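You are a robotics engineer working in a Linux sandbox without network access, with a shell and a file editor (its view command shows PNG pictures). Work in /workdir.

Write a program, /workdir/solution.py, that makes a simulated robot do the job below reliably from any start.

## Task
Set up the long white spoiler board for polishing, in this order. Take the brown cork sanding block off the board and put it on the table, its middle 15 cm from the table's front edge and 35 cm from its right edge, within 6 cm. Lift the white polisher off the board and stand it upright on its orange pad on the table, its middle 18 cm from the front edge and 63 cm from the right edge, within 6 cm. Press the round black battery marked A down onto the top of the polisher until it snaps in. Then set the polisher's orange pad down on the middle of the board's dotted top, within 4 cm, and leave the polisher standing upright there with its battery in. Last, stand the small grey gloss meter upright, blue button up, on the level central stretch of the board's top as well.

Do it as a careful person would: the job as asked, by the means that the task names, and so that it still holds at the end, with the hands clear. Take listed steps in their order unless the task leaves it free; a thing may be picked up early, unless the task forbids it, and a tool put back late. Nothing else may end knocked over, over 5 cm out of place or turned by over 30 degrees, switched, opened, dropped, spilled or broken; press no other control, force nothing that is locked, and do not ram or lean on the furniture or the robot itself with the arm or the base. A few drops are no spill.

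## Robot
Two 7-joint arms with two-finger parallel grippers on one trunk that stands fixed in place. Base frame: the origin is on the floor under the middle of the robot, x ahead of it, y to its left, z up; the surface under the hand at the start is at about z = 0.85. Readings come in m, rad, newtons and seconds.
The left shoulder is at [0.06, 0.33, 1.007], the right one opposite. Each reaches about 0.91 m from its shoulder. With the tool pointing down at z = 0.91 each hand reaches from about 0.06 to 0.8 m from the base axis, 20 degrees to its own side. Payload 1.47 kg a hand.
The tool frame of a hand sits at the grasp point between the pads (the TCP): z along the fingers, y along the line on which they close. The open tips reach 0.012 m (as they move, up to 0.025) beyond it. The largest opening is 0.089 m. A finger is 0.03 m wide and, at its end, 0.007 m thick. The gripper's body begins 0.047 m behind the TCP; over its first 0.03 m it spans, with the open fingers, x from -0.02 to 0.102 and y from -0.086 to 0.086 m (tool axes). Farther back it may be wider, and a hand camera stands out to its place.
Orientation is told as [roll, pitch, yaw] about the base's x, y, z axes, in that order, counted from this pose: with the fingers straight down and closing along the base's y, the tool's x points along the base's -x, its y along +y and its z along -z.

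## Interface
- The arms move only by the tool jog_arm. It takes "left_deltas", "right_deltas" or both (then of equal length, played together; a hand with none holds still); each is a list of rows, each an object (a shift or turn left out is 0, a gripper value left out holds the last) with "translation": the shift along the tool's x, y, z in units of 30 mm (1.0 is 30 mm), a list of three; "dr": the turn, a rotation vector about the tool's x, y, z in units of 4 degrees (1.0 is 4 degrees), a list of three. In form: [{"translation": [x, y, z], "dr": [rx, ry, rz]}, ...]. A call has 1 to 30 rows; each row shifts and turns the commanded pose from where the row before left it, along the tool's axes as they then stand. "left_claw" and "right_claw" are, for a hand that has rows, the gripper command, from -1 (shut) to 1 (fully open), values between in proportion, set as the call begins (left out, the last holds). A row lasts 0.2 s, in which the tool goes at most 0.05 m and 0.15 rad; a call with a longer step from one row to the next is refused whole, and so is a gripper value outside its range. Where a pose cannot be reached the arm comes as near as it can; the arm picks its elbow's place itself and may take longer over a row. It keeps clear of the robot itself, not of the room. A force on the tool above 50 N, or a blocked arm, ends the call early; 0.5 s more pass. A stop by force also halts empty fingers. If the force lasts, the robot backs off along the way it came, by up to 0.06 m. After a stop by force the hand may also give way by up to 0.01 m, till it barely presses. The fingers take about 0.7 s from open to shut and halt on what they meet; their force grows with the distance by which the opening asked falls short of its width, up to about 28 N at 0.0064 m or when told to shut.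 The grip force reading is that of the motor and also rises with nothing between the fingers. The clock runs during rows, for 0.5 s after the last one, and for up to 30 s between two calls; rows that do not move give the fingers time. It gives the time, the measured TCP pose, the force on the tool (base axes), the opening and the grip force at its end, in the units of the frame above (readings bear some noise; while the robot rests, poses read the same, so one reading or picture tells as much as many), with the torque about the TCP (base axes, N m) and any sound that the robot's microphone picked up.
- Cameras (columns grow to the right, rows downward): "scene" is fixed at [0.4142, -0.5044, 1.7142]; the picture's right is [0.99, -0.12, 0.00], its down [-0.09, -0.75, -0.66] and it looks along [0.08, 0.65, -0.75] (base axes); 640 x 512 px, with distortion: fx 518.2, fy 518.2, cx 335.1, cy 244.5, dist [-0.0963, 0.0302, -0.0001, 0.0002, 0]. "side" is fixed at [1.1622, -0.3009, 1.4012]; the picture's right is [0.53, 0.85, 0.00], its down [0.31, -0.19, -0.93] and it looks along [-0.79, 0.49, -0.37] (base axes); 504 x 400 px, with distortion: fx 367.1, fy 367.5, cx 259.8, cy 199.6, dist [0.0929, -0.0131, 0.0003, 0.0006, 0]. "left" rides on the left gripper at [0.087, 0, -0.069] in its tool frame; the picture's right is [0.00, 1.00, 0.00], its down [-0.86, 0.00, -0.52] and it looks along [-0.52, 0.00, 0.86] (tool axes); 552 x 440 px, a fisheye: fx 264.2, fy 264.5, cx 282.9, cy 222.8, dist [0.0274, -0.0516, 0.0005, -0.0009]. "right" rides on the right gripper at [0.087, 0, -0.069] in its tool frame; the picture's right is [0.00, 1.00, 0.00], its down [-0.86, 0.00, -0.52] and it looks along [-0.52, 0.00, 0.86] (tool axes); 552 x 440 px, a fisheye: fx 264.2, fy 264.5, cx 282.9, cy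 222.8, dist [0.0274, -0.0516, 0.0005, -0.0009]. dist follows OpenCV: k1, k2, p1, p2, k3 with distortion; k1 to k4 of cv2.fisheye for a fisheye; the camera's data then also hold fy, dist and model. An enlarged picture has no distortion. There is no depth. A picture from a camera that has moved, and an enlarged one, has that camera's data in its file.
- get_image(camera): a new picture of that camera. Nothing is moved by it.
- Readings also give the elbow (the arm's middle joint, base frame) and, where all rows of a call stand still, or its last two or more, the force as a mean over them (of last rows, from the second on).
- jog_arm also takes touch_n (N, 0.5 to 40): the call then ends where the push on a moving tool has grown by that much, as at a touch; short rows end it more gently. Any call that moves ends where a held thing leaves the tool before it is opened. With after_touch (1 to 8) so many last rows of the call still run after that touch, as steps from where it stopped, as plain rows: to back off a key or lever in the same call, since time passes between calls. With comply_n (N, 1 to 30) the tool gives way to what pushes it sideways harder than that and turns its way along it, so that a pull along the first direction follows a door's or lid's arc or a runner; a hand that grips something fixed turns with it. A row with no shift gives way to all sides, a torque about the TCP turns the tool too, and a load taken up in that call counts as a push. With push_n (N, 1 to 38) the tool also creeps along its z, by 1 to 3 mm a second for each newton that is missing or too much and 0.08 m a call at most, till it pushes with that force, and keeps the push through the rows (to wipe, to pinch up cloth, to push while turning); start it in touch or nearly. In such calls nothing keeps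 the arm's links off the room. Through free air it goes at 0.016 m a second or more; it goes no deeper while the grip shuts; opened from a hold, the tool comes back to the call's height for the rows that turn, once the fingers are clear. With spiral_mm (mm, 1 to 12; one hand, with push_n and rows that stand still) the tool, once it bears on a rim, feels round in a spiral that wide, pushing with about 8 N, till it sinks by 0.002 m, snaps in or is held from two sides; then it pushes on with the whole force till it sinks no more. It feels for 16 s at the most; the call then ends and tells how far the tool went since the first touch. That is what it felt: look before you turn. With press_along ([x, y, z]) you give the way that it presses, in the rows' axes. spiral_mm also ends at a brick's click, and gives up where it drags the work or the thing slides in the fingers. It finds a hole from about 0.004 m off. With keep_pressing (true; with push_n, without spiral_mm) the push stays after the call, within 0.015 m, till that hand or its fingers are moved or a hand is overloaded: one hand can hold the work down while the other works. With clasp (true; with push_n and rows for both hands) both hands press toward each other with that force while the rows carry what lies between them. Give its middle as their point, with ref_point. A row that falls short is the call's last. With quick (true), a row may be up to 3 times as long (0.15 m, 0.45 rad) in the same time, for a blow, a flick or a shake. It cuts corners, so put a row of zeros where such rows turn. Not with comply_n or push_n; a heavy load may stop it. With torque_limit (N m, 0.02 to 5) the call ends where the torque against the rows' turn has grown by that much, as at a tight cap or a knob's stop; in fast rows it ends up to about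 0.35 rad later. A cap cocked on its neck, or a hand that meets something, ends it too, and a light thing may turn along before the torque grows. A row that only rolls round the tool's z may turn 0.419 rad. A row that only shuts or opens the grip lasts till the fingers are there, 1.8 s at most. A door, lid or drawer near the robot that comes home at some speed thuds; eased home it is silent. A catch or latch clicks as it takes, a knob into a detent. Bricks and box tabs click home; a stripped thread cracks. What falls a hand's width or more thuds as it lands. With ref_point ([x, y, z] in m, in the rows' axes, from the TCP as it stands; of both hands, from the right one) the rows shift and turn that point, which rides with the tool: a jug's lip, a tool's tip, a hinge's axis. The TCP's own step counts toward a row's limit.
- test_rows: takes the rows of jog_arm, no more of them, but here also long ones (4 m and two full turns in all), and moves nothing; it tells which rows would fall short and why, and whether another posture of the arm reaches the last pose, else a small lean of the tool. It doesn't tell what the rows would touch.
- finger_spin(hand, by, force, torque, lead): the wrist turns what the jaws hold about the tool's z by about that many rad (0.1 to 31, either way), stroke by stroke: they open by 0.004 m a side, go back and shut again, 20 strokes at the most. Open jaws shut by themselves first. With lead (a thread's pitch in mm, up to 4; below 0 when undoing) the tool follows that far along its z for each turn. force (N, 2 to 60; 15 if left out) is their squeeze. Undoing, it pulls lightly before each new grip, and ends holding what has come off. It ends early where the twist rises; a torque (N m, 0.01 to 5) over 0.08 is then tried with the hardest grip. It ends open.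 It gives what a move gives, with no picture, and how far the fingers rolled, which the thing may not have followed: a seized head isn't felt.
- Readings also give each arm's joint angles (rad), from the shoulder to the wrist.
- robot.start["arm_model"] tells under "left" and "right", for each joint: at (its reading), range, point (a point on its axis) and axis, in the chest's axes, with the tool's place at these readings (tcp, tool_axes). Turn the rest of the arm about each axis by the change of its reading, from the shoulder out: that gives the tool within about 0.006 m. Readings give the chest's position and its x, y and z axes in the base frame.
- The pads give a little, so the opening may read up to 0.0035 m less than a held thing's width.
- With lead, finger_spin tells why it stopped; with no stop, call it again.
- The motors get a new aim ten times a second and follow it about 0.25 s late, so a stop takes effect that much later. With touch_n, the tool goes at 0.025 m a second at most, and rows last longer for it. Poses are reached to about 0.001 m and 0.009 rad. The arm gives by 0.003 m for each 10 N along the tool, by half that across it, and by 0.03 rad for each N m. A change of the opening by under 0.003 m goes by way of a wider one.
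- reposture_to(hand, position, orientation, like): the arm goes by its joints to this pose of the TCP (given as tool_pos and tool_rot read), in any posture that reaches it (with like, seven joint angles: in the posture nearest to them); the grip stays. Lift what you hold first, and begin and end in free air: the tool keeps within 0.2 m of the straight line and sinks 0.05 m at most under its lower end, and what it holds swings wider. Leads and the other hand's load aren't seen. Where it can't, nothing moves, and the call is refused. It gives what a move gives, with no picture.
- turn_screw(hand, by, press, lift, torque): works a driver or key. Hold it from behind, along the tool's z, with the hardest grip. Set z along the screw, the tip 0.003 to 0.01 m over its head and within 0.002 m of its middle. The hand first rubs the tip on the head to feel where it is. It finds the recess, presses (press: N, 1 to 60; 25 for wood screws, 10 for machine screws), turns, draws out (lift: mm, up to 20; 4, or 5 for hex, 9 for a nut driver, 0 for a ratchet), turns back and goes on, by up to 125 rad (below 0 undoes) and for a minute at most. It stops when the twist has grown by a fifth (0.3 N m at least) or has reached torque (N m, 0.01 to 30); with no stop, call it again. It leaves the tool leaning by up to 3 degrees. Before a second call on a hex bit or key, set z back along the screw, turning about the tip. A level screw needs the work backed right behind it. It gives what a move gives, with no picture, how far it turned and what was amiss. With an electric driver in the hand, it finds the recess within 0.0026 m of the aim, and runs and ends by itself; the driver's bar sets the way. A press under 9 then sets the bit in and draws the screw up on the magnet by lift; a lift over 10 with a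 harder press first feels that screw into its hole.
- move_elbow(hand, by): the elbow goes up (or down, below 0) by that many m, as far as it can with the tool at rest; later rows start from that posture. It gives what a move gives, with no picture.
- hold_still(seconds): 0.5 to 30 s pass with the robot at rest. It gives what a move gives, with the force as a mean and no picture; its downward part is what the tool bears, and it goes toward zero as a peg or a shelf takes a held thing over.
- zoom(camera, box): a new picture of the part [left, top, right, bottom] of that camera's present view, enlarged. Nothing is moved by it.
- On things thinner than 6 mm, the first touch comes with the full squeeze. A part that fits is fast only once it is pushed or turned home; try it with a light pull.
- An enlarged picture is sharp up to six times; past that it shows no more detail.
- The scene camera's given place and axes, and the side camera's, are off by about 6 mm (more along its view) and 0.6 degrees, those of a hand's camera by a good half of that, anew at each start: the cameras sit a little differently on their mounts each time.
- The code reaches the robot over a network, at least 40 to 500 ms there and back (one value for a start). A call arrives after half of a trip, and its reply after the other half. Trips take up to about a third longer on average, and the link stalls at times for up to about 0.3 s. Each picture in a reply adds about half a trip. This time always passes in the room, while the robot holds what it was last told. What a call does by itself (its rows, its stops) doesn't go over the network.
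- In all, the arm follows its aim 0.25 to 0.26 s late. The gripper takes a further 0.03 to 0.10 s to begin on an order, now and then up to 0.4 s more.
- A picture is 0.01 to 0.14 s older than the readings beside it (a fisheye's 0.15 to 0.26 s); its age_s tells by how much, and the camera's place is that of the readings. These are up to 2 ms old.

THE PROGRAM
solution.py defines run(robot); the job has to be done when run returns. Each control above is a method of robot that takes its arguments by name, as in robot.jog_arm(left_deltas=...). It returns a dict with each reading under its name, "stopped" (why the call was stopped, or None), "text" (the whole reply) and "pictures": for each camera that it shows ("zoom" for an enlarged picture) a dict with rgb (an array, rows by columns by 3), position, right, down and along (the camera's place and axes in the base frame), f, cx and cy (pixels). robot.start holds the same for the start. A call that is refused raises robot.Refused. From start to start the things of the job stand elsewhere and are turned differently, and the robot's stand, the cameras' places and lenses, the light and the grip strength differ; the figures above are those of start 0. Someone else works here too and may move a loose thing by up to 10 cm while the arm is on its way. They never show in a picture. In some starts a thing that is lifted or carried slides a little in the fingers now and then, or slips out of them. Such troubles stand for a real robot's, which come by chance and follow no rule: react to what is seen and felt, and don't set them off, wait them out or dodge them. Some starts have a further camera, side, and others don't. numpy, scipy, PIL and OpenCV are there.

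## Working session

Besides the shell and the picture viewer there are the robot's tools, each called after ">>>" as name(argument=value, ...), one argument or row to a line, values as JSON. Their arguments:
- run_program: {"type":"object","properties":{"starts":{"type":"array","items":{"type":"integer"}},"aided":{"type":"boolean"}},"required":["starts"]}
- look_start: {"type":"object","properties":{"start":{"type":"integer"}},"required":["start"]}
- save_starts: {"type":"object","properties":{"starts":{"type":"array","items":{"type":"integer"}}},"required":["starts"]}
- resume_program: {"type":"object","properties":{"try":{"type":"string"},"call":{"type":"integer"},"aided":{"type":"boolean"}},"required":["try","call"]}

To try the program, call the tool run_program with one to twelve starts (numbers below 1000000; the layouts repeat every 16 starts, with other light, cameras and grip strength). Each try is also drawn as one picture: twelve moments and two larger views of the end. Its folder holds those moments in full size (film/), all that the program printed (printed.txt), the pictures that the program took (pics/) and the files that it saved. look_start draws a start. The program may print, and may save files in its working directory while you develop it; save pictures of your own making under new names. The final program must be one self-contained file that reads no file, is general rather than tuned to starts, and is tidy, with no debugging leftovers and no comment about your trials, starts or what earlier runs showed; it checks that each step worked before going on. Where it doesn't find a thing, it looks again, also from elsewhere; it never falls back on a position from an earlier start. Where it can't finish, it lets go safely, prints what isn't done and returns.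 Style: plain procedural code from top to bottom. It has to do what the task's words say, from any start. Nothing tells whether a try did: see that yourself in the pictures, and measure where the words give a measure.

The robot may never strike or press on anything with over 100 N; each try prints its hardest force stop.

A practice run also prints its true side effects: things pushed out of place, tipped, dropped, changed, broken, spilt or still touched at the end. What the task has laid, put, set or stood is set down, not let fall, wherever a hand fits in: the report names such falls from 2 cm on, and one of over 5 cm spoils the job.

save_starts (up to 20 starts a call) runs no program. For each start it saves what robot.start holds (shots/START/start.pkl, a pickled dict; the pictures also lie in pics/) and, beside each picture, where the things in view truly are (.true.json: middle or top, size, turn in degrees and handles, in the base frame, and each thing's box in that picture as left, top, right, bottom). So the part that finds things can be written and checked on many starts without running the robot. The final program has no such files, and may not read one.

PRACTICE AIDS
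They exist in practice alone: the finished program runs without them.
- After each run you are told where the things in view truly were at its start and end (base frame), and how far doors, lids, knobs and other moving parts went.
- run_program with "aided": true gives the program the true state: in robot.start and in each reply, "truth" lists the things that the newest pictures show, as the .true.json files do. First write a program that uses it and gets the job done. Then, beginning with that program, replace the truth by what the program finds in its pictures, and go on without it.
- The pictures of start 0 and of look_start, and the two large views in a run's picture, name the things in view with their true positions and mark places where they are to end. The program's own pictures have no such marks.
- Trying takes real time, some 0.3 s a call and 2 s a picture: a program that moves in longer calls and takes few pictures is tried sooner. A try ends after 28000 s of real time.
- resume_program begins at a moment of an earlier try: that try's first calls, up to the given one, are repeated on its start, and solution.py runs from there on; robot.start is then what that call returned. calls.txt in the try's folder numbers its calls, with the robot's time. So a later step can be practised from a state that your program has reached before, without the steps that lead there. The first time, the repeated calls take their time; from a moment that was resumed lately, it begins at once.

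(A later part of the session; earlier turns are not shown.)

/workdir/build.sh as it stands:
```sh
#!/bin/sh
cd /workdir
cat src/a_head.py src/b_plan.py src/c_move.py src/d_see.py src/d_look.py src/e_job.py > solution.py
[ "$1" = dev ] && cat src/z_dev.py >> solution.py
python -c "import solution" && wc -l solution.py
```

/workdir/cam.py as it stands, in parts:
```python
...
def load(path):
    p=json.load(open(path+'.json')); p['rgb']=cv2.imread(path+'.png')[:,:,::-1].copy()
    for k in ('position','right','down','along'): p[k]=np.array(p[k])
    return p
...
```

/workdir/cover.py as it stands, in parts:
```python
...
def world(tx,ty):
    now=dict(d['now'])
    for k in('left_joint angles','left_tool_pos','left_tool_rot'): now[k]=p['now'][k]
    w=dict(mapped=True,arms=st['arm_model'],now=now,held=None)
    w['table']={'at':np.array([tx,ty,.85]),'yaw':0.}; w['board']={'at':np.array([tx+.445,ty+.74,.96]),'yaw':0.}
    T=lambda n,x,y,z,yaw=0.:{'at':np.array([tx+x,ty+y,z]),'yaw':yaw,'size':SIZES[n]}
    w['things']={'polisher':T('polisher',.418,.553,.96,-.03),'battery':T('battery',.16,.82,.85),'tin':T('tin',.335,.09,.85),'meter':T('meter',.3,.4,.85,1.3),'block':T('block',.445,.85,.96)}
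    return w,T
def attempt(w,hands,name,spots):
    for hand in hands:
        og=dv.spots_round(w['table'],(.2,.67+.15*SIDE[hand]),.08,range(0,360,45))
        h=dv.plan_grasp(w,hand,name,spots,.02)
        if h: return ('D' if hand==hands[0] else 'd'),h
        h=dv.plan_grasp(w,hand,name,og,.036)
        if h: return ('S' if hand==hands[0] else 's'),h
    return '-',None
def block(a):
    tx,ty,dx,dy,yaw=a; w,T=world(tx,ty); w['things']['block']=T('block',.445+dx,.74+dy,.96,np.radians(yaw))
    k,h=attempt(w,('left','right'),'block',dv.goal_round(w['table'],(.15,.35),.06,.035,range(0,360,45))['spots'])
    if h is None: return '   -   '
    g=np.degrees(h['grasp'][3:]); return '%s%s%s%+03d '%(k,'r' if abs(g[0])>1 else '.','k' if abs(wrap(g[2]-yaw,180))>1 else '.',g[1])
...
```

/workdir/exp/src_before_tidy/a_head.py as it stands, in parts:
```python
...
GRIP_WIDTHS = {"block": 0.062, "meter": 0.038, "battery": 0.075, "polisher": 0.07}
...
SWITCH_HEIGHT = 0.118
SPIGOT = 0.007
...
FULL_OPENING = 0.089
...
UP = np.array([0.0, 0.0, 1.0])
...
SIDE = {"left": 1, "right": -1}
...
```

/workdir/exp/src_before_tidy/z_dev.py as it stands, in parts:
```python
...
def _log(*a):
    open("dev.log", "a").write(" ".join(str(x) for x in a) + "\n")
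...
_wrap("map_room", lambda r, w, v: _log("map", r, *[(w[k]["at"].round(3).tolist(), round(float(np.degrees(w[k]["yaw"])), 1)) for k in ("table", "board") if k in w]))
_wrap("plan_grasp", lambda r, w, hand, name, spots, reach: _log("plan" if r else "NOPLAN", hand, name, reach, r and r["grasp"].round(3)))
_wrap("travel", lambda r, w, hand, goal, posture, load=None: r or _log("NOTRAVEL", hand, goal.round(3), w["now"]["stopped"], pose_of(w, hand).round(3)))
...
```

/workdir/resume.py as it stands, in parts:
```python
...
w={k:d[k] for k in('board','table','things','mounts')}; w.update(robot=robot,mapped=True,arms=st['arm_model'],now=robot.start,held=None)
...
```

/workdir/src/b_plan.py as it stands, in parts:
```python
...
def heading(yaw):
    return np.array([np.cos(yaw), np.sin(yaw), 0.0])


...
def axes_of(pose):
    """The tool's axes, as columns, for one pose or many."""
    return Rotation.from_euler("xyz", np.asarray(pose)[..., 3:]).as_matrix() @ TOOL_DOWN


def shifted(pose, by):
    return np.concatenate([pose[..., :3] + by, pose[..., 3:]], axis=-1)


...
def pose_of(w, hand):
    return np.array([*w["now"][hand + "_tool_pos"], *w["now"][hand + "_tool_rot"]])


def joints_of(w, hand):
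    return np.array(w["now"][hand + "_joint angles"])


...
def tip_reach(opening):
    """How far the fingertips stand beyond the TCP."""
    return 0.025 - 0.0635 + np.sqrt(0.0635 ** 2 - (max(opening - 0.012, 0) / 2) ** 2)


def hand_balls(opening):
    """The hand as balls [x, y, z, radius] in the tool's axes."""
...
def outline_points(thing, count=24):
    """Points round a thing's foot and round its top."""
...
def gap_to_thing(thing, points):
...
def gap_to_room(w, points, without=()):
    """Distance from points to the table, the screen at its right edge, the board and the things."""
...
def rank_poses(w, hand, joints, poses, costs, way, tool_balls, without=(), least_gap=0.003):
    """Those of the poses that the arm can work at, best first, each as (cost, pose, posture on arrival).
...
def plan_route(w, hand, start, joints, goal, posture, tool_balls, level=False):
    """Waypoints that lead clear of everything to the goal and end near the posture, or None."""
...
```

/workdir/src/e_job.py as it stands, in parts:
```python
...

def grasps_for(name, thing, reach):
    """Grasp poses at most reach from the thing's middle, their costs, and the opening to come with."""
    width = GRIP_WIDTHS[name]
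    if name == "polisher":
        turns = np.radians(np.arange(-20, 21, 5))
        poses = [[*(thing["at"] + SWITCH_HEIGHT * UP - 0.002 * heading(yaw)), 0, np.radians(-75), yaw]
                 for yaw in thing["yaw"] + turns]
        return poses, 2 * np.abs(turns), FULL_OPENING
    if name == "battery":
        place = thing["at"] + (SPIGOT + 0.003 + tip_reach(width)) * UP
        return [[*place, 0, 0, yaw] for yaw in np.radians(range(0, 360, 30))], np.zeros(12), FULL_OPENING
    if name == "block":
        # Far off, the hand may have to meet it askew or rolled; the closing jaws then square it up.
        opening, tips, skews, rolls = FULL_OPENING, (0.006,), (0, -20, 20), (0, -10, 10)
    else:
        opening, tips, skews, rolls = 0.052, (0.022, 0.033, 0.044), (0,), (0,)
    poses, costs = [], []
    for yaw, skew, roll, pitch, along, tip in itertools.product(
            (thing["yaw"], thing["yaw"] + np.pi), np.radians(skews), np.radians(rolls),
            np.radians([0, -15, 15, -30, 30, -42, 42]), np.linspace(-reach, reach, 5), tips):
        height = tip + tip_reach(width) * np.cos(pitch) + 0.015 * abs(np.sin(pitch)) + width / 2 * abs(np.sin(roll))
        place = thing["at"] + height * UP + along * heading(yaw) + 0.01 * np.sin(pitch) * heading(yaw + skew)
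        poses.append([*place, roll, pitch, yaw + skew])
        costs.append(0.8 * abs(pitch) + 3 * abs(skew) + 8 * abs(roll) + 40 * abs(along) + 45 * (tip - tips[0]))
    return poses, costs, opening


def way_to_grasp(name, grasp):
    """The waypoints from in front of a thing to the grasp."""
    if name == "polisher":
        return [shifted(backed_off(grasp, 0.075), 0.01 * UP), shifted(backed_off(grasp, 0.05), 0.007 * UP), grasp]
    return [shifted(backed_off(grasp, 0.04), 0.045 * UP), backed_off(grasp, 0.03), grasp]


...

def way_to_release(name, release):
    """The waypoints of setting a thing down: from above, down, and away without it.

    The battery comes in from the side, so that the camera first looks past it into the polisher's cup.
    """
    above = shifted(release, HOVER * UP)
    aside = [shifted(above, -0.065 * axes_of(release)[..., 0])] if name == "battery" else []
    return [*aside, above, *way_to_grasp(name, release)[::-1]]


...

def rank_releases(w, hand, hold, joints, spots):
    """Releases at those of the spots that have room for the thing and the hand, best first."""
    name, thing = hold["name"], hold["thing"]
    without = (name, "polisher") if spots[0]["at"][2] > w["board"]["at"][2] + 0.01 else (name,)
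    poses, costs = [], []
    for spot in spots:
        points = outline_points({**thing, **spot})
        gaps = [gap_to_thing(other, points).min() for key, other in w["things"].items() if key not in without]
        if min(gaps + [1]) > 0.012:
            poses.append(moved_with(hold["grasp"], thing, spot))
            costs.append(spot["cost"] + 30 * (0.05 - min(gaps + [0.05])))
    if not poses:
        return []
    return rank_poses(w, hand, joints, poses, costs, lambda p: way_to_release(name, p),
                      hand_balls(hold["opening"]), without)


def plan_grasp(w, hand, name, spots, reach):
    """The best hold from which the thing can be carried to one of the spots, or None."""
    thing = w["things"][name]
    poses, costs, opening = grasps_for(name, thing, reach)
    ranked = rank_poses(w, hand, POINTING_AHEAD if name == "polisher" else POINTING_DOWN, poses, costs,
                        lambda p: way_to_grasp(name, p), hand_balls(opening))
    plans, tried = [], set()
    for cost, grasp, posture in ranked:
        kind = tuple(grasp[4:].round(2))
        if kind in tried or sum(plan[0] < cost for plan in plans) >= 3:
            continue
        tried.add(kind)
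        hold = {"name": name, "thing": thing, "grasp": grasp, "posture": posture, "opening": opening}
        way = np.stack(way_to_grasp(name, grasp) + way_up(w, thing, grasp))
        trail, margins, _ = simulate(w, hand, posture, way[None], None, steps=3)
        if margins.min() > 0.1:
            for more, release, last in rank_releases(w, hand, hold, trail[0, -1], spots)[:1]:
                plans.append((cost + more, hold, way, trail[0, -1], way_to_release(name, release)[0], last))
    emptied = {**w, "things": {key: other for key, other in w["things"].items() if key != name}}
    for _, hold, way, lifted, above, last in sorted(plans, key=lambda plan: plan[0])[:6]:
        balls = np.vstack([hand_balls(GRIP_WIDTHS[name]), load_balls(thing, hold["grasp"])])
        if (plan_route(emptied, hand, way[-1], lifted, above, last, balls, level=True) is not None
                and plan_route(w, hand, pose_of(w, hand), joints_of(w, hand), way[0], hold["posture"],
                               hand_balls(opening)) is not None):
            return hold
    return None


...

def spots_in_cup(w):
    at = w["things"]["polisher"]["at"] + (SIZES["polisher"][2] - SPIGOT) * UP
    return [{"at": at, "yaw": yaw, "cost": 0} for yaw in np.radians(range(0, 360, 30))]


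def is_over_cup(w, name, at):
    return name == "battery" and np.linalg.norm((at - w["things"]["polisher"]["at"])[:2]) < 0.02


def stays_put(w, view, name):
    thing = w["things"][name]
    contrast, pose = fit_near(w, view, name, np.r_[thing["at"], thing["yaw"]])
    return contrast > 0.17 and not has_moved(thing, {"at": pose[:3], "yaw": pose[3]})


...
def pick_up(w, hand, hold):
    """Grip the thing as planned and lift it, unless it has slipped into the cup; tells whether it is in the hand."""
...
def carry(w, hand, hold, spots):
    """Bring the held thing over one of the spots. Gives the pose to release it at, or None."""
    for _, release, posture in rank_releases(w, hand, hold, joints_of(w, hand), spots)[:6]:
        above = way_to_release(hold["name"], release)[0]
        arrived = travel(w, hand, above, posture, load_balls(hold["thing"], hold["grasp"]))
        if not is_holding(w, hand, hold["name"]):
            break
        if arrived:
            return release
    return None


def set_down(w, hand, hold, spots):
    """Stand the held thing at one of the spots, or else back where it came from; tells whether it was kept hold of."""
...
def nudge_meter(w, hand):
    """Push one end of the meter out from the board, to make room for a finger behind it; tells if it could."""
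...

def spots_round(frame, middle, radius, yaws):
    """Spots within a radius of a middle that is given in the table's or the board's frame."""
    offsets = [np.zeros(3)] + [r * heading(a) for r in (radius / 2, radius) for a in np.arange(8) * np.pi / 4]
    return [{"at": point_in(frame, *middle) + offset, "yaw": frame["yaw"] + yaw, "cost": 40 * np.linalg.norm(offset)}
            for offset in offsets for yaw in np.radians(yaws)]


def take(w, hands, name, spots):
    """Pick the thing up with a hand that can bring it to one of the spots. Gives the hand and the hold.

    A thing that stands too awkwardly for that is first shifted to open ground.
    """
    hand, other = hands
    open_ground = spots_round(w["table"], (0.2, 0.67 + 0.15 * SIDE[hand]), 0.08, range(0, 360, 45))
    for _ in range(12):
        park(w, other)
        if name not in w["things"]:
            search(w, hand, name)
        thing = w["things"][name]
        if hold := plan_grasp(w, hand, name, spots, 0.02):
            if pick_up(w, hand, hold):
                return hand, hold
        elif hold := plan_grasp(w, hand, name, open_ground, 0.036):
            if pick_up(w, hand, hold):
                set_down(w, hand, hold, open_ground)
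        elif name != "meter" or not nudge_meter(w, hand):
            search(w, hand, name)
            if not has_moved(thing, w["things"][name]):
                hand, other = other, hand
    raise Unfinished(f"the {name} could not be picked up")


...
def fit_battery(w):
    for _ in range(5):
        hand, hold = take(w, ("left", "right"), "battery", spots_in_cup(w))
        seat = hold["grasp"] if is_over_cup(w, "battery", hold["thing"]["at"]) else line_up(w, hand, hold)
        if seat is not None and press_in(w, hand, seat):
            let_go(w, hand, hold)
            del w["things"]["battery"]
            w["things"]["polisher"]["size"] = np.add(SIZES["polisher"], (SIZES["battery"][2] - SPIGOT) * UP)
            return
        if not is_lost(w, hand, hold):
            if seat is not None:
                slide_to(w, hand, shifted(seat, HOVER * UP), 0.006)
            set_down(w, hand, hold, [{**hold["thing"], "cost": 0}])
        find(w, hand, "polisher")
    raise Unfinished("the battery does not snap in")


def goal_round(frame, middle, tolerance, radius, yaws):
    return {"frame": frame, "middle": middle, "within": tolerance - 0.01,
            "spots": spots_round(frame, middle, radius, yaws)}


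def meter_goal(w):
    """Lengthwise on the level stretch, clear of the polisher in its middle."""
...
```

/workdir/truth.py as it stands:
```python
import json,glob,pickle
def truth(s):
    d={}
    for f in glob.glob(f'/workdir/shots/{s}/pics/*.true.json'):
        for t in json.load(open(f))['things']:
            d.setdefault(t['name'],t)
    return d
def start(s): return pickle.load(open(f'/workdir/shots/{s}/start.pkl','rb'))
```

```bash
cd /workdir && sed -i 's/3 \* abs(skew) + 8 \* abs(roll)/2 * abs(skew) + 14 * abs(roll)/' src/e_job.py && cat > cover2.py <<'E'
from cover import *
def job(a):
    return block(a)
if __name__=='__main__':
    with mp.Pool() as P:
        for tx,ty,dx in((.26,-.55,.035),(.31,-.5,0),(.31,-.55,.035)):
            for dy in(-.02,.08,.17):
                print(tx,ty,dx,dy,''.join(P.map(block,[(tx,ty,dx,dy,y) for y in (60,75,84,90,96,105)])),flush=True)
E
timeout 570 python cover2.py
```

```text
0.26 -0.55 0.035 -0.02 D.k+29 D.k+42 D.k+29 D.k+29 D..+42 D..+29 
0.26 -0.55 0.035 0.08 D..-29 D..+42 D.k+29 D.k+29 D..+42 D..+29 
0.26 -0.55 0.035 0.17 D..-29 D..-29 D.k-29 D.k-29 D.k+29 D..+42 
0.31 -0.5 0 -0.02 D.k-29 D.k+29 D.k+29 D.k+29 D.k+29 D..+29 
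0.31 -0.5 0 0.08 D..-29 D..+42 D.k-29 D.k+29 D.k+29 D..+42 
0.31 -0.5 0 0.17 D..-29 D..-29 D.k-29 D.k-29 D.k+29 D.k+29 
0.31 -0.55 0.035 -0.02 D.k+29 Drk+42 Drk+29 D.k+42 D.k+29 D..+42 
0.31 -0.55 0.035 0.08 D..+42 D.k+42 Drk+29 D.k+42 D.k+42 D.k+29 
0.31 -0.55 0.035 0.17 D..+29 D.k-29 D.k+42 D.k+42 D.k+42 D.k+29 
```

```bash
cd /workdir && cat > cover3.py <<'E'
from cover import *
class Got(Exception): pass
def meter(a):
    tx,ty,x,y,yaw=a; w,T=world(tx,ty)
    w['things']['block']=T('block',.15,.35,.85,-.8); w['things']['polisher']={**T('polisher',.445,.74,.96,.27),'size':(.078,.078,.226)}; del w['things']['battery']
    m=w['things']['meter']=T('meter',x,y,.85,np.radians(yaw))
    if gap_to_room(w,outline_points(m)+.002*UP,('meter',)).min()<.001 or gap_to_thing(m,np.vstack([outline_points(w['things'][k]) for k in('block','tin')])).min()<0: return '  x   '
    k,h=attempt(w,('right',),'meter',dv.meter_goal(w)['spots'])
    if h: return '%s%+03d  '%(k,np.degrees(h['grasp'][4]))
    dv.set_opening=lambda w,h,o: w['now'].__setitem__(h+'_grip_width',o)
    def tr(w,hand,goal,posture,load=None):
        if plan_route(w,hand,pose_of(w,hand),joints_of(w,hand),goal,posture,hand_balls(0)) is not None: raise Got
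        return False
    dv.travel=tr
    try: dv.nudge_meter(w,'right')
    except Got: return 'nudge '
    w['now']['right_grip_width']=.089
    k,h=attempt(w,('left',),'meter',dv.meter_goal(w)['spots'])
    return 'left  ' if h else ' ---  '
if __name__=='__main__':
    with mp.Pool() as P:
        for tx,ty in((.31,-.55),(.21,-.5)):
            for x in(.06,.14,.22,.3,.37,.43):
                for y in(.16,.3,.44,.58):
                    t=time.time(); print(tx,ty,x,y,''.join(P.map(meter,[(tx,ty,x,y,yaw) for yaw in(0,45,80,100,115,145)],1)),'%.0fs'%(time.time()-t),flush=True)
E
python cover3.py > c3.txt 2>&1; cat c3.txt
```

```text
Still running in the background as job /tmp/bash_jobs.1000/0020823cf3e4 (pid 5897).
```

```bash
cd /workdir && cat c3.txt
```

```text
0.31 -0.55 0.06 0.16 D-42  D-42  D-42  D-42  D-42  D-29   20s
0.31 -0.55 0.06 0.3 D-29  D-29  D+42  D+42  D-42  D-42   21s
0.31 -0.55 0.06 0.44 D-42  D-42  D+42  D+42  D+42  D+42   24s
0.31 -0.55 0.06 0.58 D+42  D-29  D-29  D-42  D-42  D+42   25s
0.31 -0.55 0.14 0.16 D-42  D+42  D-42  D+42  D+42  D-29   27s
0.31 -0.55 0.14 0.3   x     x     x     x     x     x    0s
0.31 -0.55 0.14 0.44 D-42    x     x     x     x   D+42   9s
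0.31 -0.55 0.14 0.58 D+42  D+29  D-42  D-42  D-42  D+42   25s
0.31 -0.55 0.22 0.16 D-29  D-42  D+42  D+42  D+42  D+42   24s
0.31 -0.55 0.22 0.3   x   D-29    x     x     x     x    8s
0.31 -0.55 0.22 0.44 D+42  D+29  D+29  D-42  D-42  D+42   23s
0.31 -0.55 0.22 0.58 D+42  D+29  D+42  D+42  D-42  D+42   23s
0.31 -0.55 0.3 0.16   x   D-29    x     x     x     x    7s
0.31 -0.55 0.3 0.3 D+29  D-42  D+42  D+42  D+42  D+42   24s
0.31 -0.55 0.3 0.44 D+42  D+42  D+42  D+42  D+42  D+42   21s
0.31 -0.55 0.3 0.58 D+42  D+29  D+42  nudge S-14  D+42   17s
0.31 -0.55 0.37 0.16   x     x     x     x     x   D+42   5s
0.31 -0.55 0.37 0.3   x     x     x   D+42  nudge   x    6s
0.31 -0.55 0.37 0.44   x     x     x     x     x     x    0s
0.31 -0.55 0.37 0.58   x     x     x     x     x     x    0s
0.31 -0.55 0.43 0.16   x     x     x   D+42  D+42  D+29   10s
0.31 -0.55 0.43 0.3   x     x     x     x     x     x    0s
0.31 -0.55 0.43 0.44   x     x     x     x     x     x    0s
0.31 -0.55 0.43 0.58   x     x     x     x     x     x    0s
0.21 -0.5 0.06 0.16 D-42  D-42  D-42  D-42  D-42  D-29   15s
0.21 -0.5 0.06 0.3 D-29  D-29  D-42  D-42  D-42  D-42   20s
0.21 -0.5 0.06 0.44 D-42  D-42  D-42  D-29  D+29  D+29   21s
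0.21 -0.5 0.06 0.58 D+29  D-29  D-29  D-29  D-29  D+29   20s
0.21 -0.5 0.14 0.16 D-42  D-42  D-29  D-42  D-14  D-29   18s
0.21 -0.5 0.14 0.3   x     x     x     x     x     x    0s
0.21 -0.5 0.14 0.44 D-42    x     x     x     x   D+42   7s
0.21 -0.5 0.14 0.58 D+42  D+29  D-29  D-29  D-29  D+29   22s
0.21 -0.5 0.22 0.16 D-29  D-42  D+29  D+29  D+29  D-29   22s
0.21 -0.5 0.22 0.3   x   D-42    x     x     x     x    6s
0.21 -0.5 0.22 0.44 D+29  D-29  D-29  D-29  D-29  D+29   21s
0.21 -0.5 0.22 0.58 D+42  D+29  D+29  D+29  D-29  D+29   20s
0.21 -0.5 0.3 0.16   x   D-29    x     x     x     x    6s
0.21 -0.5 0.3 0.3 D+29  D-29  D-29  D-29  D-29  D+42   22s
0.21 -0.5 0.3 0.44 D+42  D+29  D-42  D+29  D+42  D+42   21s
0.21 -0.5 0.3 0.58 D+29  D+29  D+29  nudge D+29  D+29   19s
0.21 -0.5 0.37 0.16   x     x     x     x     x   D+42   8s
0.21 -0.5 0.37 0.3   x     x     x   D+42  nudge   x    6s
0.21 -0.5 0.37 0.44   x     x     x     x     x     x    0s
0.21 -0.5 0.37 0.58   x     x     x     x     x     x    0s
0.21 -0.5 0.43 0.16   x     x     x   D+42  D+42  D+42   15s
0.21 -0.5 0.43 0.3   x     x     x     x     x     x    0s
0.21 -0.5 0.43 0.44   x     x     x     x     x     x    0s
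0.21 -0.5 0.43 0.58   x     x     x     x     x     x    0s
```

```bash
cd /workdir && cat > cover4.py <<'E'
from cover import *
def bat(a):
    tx,ty,r,ang=a; w,T=world(tx,ty)
    w['things']['block']=T('block',.15,.35,.85,-.8); w['things']['polisher']=T('polisher',.18,.63,.85,.27)
    m=w['things']['battery']=T('battery',.18+r*np.cos(np.radians(ang)),.63+r*np.sin(np.radians(ang)),.85)
    if gap_to_room(w,outline_points(m)+.002*UP,('battery',)).min()<.001 or m['at'][0]<tx+.02: return '  x '
    k,h=attempt(w,('left','right'),'battery',dv.spots_in_cup(w))
    return '  %s '%k
def pol(a):
    tx,ty,dx,dy,stage=a; w,T=world(tx,ty)
    w['things']['block']=T('block',.15,.35,.85,-.8)
    if stage==0:
        w['things']['polisher']=T('polisher',.418+dx,.553+dy,.96,-.03); spots=dv.goal_round(w['table'],(.18,.63),.06,.035,range(-60,16,15))['spots']
    else:
        del w['things']['battery']
        w['things']['polisher']={**T('polisher',.18+dx,.63+dy,.85,.27),'size':(.078,.078,.226)}; spots=dv.goal_round(w['board'],(0,0),.04,.01,range(-45,31,15))['spots']
    k,h=attempt(w,('left','right'),'polisher',spots)
    return '  %s '%k
if __name__=='__main__':
    with mp.Pool() as P:
        for tx,ty in((.31,-.55),(.21,-.5)):
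            for r in(.08,.09,.1,.12,.17,.23,.3):
                t=time.time(); print('bat',tx,ty,r,''.join(P.map(bat,[(tx,ty,r,a) for a in(0,30,55,70,90,115,140,180)],1)),'%.0fs'%(time.time()-t),flush=True)
            for stage,dxs in((0,(0,.06)),(1,(-.09,0,.09))):
                for dx in dxs:
                    t=time.time(); print('pol',tx,ty,stage,dx,''.join(P.map(pol,[(tx,ty,dx,dy,stage) for dy in(-.1,-.05,.05,.1)],1)),'%.0fs'%(time.time()-t),flush=True)
E
timeout 575 python cover4.py
```

```text
bat 0.31 -0.55 0.08   -   -   -   -   -   -   -   -  3s
bat 0.31 -0.55 0.09   -   -   -   D   -   -   D   -  7s
bat 0.31 -0.55 0.1   -   -   -   D   -   D   D   -  8s
bat 0.31 -0.55 0.12   -   D   D   D   D   D   D   D  14s
bat 0.31 -0.55 0.17   -   -   D   D   D   D   D   x  11s
bat 0.31 -0.55 0.23   x   x   -   D   D   D   x   x  7s
bat 0.31 -0.55 0.3   x   x   -   D   D   D   x   x  7s
pol 0.31 -0.55 0 0   D   D   D   D  10s
pol 0.31 -0.55 0 0.06   D   D   D   D  9s
pol 0.31 -0.55 1 -0.09   D   D   D   D  9s
pol 0.31 -0.55 1 0   D   D   D   D  9s
pol 0.31 -0.55 1 0.09   D   D   D   D  9s
bat 0.21 -0.5 0.08   -   -   -   -   -   -   -   -  3s
bat 0.21 -0.5 0.09   -   -   -   D   -   -   D   -  6s
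bat 0.21 -0.5 0.1   -   -   D   D   -   D   D   -  9s
bat 0.21 -0.5 0.12   -   D   D   D   D   D   D   D  15s
bat 0.21 -0.5 0.17   -   -   D   D   D   D   d   x  11s
bat 0.21 -0.5 0.23   x   x   -   D   D   D   x   x  7s
bat 0.21 -0.5 0.3   x   x   -   D   D   -   x   x  4s
pol 0.21 -0.5 0 0   D   D   D   D  13s
pol 0.21 -0.5 0 0.06   D   D   D   D  11s
pol 0.21 -0.5 1 -0.09   D   D   D   D  9s
pol 0.21 -0.5 1 0   D   D   D   D  10s
pol 0.21 -0.5 1 0.09   D   D   D   D  10s
```

```bash
cd /workdir && python - <<'E'
p='src/e_job.py'; s=open(p).read()
def rep(a,b):
    global s
    assert s.count(a)==1,(s.count(a),a); s=s.replace(a,b)
a=s.index('def grasps_for'); b=s.index('def way_to_grasp')
s=s[:a]+'''def grasps_for(name, thing, rough):
    """Grasp poses, their costs, and the opening to come with. Rough ones only serve to shift the thing."""
    width = GRIP_WIDTHS[name]
    if name == "polisher":
        turns = np.radians(np.arange(-20, 21, 5))
        poses = [[*(thing["at"] + SWITCH_HEIGHT * UP - 0.002 * heading(yaw)), 0, np.radians(-75), yaw]
                 for yaw in thing["yaw"] + turns]
        return poses, 2 * np.abs(turns), FULL_OPENING
    yaws = thing["yaw"] + np.radians(range(0, 360, 30 if name == "battery" else 180))
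    if name == "battery" and not rough:
        place = thing["at"] + (SPIGOT + 0.003 + tip_reach(width)) * UP
        return [[*place, 0, 0, yaw] for yaw in yaws], np.zeros(len(yaws)), FULL_OPENING
    alongs = [0] if name == "battery" else np.linspace(-1, 1, 5) * (0.036 if rough else 0.02)
    opening, tips = (0.052, (0.022, 0.033, 0.044)) if name == "meter" else (FULL_OPENING, (0.006,))
    # Far off, the hand may have to meet the block askew or rolled; the closing jaws then square it up.
    skews, rolls = np.radians([(0, -20, 20), (0, -10, 10)] if name == "block" else [(0,), (0,)])
    pitches = np.radians([0, -15, 15, -30, 30, -42, 42])
    poses, costs = [], []
    for yaw, skew, roll, pitch, along, tip in itertools.product(yaws, skews, rolls, pitches, alongs, tips):
        height = tip + tip_reach(width) * np.cos(pitch) + 0.015 * abs(np.sin(pitch)) + width / 2 * abs(np.sin(roll))
        place = thing["at"] + height * UP + along * heading(yaw) + 0.01 * np.sin(pitch) * heading(yaw + skew)
        poses.append([*place, roll, pitch, yaw + skew])
        costs.append(0.8 * abs(pitch) + 2 * abs(skew) + 14 * abs(roll) + 40 * abs(along) + 45 * (tip - tips[0]))
    return poses, costs, opening


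'''+s[b:]
rep('def way_to_release(name, release):','def way_to_release(name, release, into_cup):')
rep('''    The battery comes in from the side, so that the camera first looks past it into the polisher's cup.''','''    The way into the polisher's cup begins to one side, from where the camera looks past the battery.''')
rep('''[shifted(above, -0.065 * axes_of(release)[..., 0])] if name == "battery" else []''','''[shifted(above, -0.065 * axes_of(release)[..., 0])] if into_cup else []''')
# spots section
blk=s[s.index('def spots_in_cup'):s.index('def stays_put')]; s=s.replace(blk,'')
blk2=s[s.index('def spots_round'):s.index('def take(')]; s=s.replace(blk2,'')
rep('def rank_releases',blk2+'''def open_ground(w, hand):
    return spots_round(w["table"], (0.2, 0.67 + 0.15 * SIDE[hand]), 0.08, range(0, 360, 45))


'''+blk+'def rank_releases')
rep('''    """Releases at those of the spots that have room for the thing and the hand, best first."""
    name, thing = hold["name"], hold["thing"]
    without = (name, "polisher") if spots[0]["at"][2] > w["board"]["at"][2] + 0.01 else (name,)
''','''    """Releases at those of the spots that have room for the thing and the hand, best first.

    Each is given as (cost, first waypoint, pose of release, posture on arrival).
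    """
    name, thing = hold["name"], hold["thing"]
    into_cup = is_over_cup(w, name, spots[0]["at"])
    without = (name, "polisher") if into_cup else (name,)
''')
rep('''    return rank_poses(w, hand, joints, poses, costs, lambda p: way_to_release(name, p),
                      hand_balls(hold["opening"]), without)
''','''    ranked = rank_poses(w, hand, joints, poses, costs, lambda p: way_to_release(name, p, into_cup),
                        hand_balls(hold["opening"]), without)
    return [(cost, way_to_release(name, pose, into_cup)[0], pose, posture) for cost, pose, posture in ranked[:6]]
''')
rep('def plan_grasp(w, hand, name, spots, reach):','def plan_grasp(w, hand, name, spots, rough):')
rep('grasps_for(name, thing, reach)','grasps_for(name, thing, rough)')
rep('''            for more, release, last in rank_releases(w, hand, hold, trail[0, -1], spots)[:1]:
                plans.append((cost + more, hold, way, trail[0, -1], way_to_release(name, release)[0], last))''','''            for more, above, _, last in rank_releases(w, hand, hold, trail[0, -1], spots)[:1]:
                plans.append((cost + more, hold, way, trail[0, -1], above, last))''')
rep('''    for _, release, posture in rank_releases(w, hand, hold, joints_of(w, hand), spots)[:6]:
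        above = way_to_release(hold["name"], release)[0]
''','''    for _, above, release, posture in rank_releases(w, hand, hold, joints_of(w, hand), spots):
''')
rep('''    open_ground = spots_round(w["table"], (0.2, 0.67 + 0.15 * SIDE[hand]), 0.08, range(0, 360, 45))
''','')
rep('plan_grasp(w, hand, name, spots, 0.02)','plan_grasp(w, hand, name, spots, rough=False)')
rep('plan_grasp(w, hand, name, open_ground, 0.036)','plan_grasp(w, hand, name, open_ground(w, hand), rough=True)')
rep('set_down(w, hand, hold, open_ground)','set_down(w, hand, hold, open_ground(w, hand))')
rep('''            set_down(w, hand, hold, [{**hold["thing"], "cost": 0}])''','''            set_down(w, hand, hold, open_ground(w, hand))''')
open(p,'w').write(s)
p='src/z_dev.py'; s=open(p).read()
rep('''lambda r, w, hand, name, spots, reach: _log("plan" if r else "NOPLAN", hand, name, reach,''','''lambda r, w, hand, name, spots, rough: _log("plan" if r else "NOPLAN", hand, name, 0.036 if rough else 0.02,''')
open(p,'w').write(s)
p='cover.py'; s=open(p).read()
rep('spots,.02)','spots,False)'); rep('og,.036)','og,True)')
open(p,'w').write(s)
E
./build.sh dev; sed -i 's/for stage,dxs in((0,(0,.06)),(1,(-.09,0,.09))):/for stage,dxs in():/' cover4.py; timeout 575 python cover4.py
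```

```text
1274 solution.py
bat 0.31 -0.55 0.08   -   -   S   S   S   S   S   S  23s
bat 0.31 -0.55 0.09   -   -   S   D   S   S   D   S  22s
bat 0.31 -0.55 0.1   -   -   S   D   S   D   D   S  25s
bat 0.31 -0.55 0.12   -   D   D   D   D   D   D   D  13s
bat 0.31 -0.55 0.17   -   S   D   D   D   D   D   x  12s
bat 0.31 -0.55 0.23   x   x   S   D   D   D   x   x  10s
bat 0.31 -0.55 0.3   x   x   -   D   D   D   x   x  7s
bat 0.21 -0.5 0.08   -   -   S   S   S   S   s   S  24s
bat 0.21 -0.5 0.09   -   -   S   D   S   S   D   S  27s
bat 0.21 -0.5 0.1   -   -   D   D   S   D   D   S  23s
bat 0.21 -0.5 0.12   -   D   D   D   D   D   D   D  12s
bat 0.21 -0.5 0.17   -   S   D   D   D   D   S   x  24s
bat 0.21 -0.5 0.23   x   x   S   D   D   D   x   x  10s
bat 0.21 -0.5 0.3   x   x   S   D   D   S   x   x  17s
```

```bash
cd /workdir && cat > resume.py <<'E'
import pickle
d=pickle.load(open('/workdir/runs/017_start220/view_012_find-set_down.pkl','rb'))
st=pickle.load(open('/workdir/shots/12/start.pkl','rb'))
w={k:d[k] for k in('board','table','things','mounts')}; w.update(robot=robot,mapped=True,arms=st['arm_model'],now=robot.start,held=None)
spots=[{'at':w['things']['polisher']['at']+.09*heading(np.radians(88)),'yaw':y,'cost':0} for y in np.radians(range(0,360,30))]
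hold=plan_grasp(w,'left','battery',spots,True)
pick_up(w,'left',hold); set_down(w,'left',hold,spots)
_log('==========')
fit_battery(w)
E
```

```text
(no output)
```

>>> resume_program(
  try="017_start220",
  call=62,
  aided=true,
)

```text
start 220: the program ran to its end; ended at 380 s after 97 calls; force stops 0; side effects: none; picture: runs/025_start220/film.png
truly, at the start (base frame, m): sanding block middle [0.683, 0.247, 0.975], turned -22.0 degrees; front table strip top [0.39, 0.48, 0.85], turned -90.0 degrees; rotary polisher middle [0.68, 0.061, 1.077], turned -121.0 degrees; spoiler top top [0.705, 0.24, 0.96], turned -90.0 degrees; gloss meter middle [0.527, -0.071, 0.883], turned 107.0 degrees; read button middle [0.519, -0.044, 0.919], slid to -0.0 (shut 0.0, open 0.003); battery pack middle [0.42, 0.32, 0.865], turned -90.0 degrees; speed dial middle [0.715, 0.059, 1.078], turned to 50.0 degrees (shut 0.0, open 100.0)
truly, at the end (base frame, m): sanding block middle [0.413, -0.151, 0.865], turned -44.0 degrees; front table strip top [0.39, 0.48, 0.85], turned -90.0 degrees; rotary polisher middle [0.448, 0.142, 0.966], turned -103.0 degrees; spoiler top top [0.705, 0.24, 0.96], turned -90.0 degrees; gloss meter middle [0.527, -0.071, 0.883], turned 107.0 degrees; battery pack middle [0.447, 0.137, 1.062], turned -30.0 degrees; polisher switch middle [0.485, 0.126, 0.967], slid to -0.0 (shut 0.0, open 0.01); speed dial middle [0.482, 0.151, 0.966], turned to 50.0 degrees (shut 0.0, open 100.0); yellow backing plate middle [0.445, 0.133, 0.875], turned to 0.2 degrees (shut 0.0, open 360.0); orange polishing pad middle [0.444, 0.133, 0.859], turned -73.0 degrees; read button middle [0.519, -0.044, 0.919], slid to -0.0 (shut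 0.0, open 0.003)
truly, parts that move: read button slides from 0 (shut) to 3 (open) mm: -0 at the start, -0 to -0 on the way, -0 at the end; speed dial turns from 0 (shut) to 100 (open) degrees: 50 at the start, 50 to 50 on the way, 50 at the end; polisher switch slides from 0 (shut) to 10 (open) mm: -0 at the start, -0 to -0 on the way, -0 at the end; yellow backing plate turns from 0 (shut) to 360 (open) degrees: 0.2 at the start, 0.2 to 0.2 on the way, 0.2 at the end
```

```bash
cd /workdir && cut -c1-180 runs/025_start220/dev.log
```

```text
plan left battery 0.036 [ 0.421  0.319  0.876  0.    -0.262  3.665]
view 1 find-close_in left t=209 [ 0.43   0.324  0.958  0.002 -0.263 -2.615]
   locate battery 0.65
  notice battery True [0.4197 0.3201 0.85  ] 0 err [-0.3  0.1 -0. ] -90.0 tilt 0
view 2 close_in-pick_up left t=216 [ 0.428  0.325  0.906  0.002 -0.264 -2.623]
view 3 close_in-pick_up left t=220 [ 0.422  0.322  0.875  0.002 -0.264 -2.623]
  DOUBT battery
view 4 find-close_in left t=225 [ 0.431  0.327  0.96  -0.007 -0.264 -2.611]
   locate battery 0.65
  notice battery True [0.4198 0.3202 0.85  ] 0 err [-0.2  0.2 -0. ] -90.0 tilt 0
  jog {'touch_n': 4.8} stopped in row 22 (left hand): the force on the tool changed None [0.4464 0.2222 0.8758] [0.8, 1.0, -1.5] 0.0746
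view 5 find-set_down left t=258 [ 0.452  0.231  0.958  0.002 -0.264 -2.091]
   locate battery 0.59
  notice battery True [0.4456 0.2206 0.85  ] 30 err [-0.4 -0.4 -0. ] -90.0 tilt 0
==========
NOPLAN left battery 0.02 None
plan left battery 0.036 [ 0.447  0.223  0.876  0.    -0.262  4.189]
view 6 find-close_in left t=273 [ 0.451  0.231  0.961 -0.005 -0.262 -2.089]
   locate battery 0.59
  notice battery True [0.4455 0.2208 0.85  ] 30 err [-0.5 -0.2 -0. ] -90.0 tilt 0
view 7 close_in-pick_up left t=281 [ 0.451  0.23   0.905 -0.002 -0.257 -2.091]
view 8 close_in-pick_up left t=285 [ 0.447  0.222  0.875  0.002 -0.265 -2.095]
  jog {'touch_n': 4.8} stopped in row 23 (left hand): the force on the tool changed None [0.4601 0.3211 0.8763] [-0.2, -0.1, -0.6] 0.0745
view 9 find-set_down left t=308 [ 0.462  0.331  0.961  0.005 -0.265 -1.826]
   locate battery 0.75
  notice battery True [0.4598 0.319  0.85  ] 45 err [-0.2 -0.  -0. ] 89.4 tilt 0
plan left battery 0.02 [0.46  0.319 0.877 0.    0.    2.887]
view 10 find-close_in left t=321 [0.461 0.319 0.961 0.007 0.    2.889]
   locate battery 0.68
  notice battery True [0.4593 0.3193 0.85  ] 45 err [-0.7  0.3 -0. ] 89.4 tilt 0
view 11 close_in-pick_up left t=327 [ 0.459  0.32   0.906 -0.005 -0.001  2.889]
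view 12 close_in-pick_up left t=331 [0.46  0.319 0.876 0.007 0.    2.88 ]
view 13 line_up-g left t=346 [ 0.378  0.13   1.12  -0.002  0.004 -3.134]
   locate cup 0.92
  notice cup True [0.4456 0.1325 0.85  ] 16 err [-0.1  2.2 -0. ] 10.8 tilt 1
seat [ 0.4458  0.1329  1.071  -0.002   0.005   3.1432]
  jog {'touch_n': 3} stopped in row 21 (left hand): the force on the tool changed None [0.4467 0.1331 1.0745] [-0.3, -0.1, -1.0] 0.0742
  jog {'push_n': 20}  snap [0.4491 0.1322 1.0701] [0.3, 0.7, 17.2] 0.0742
fast [0.4463 0.1336 1.074 ]
```

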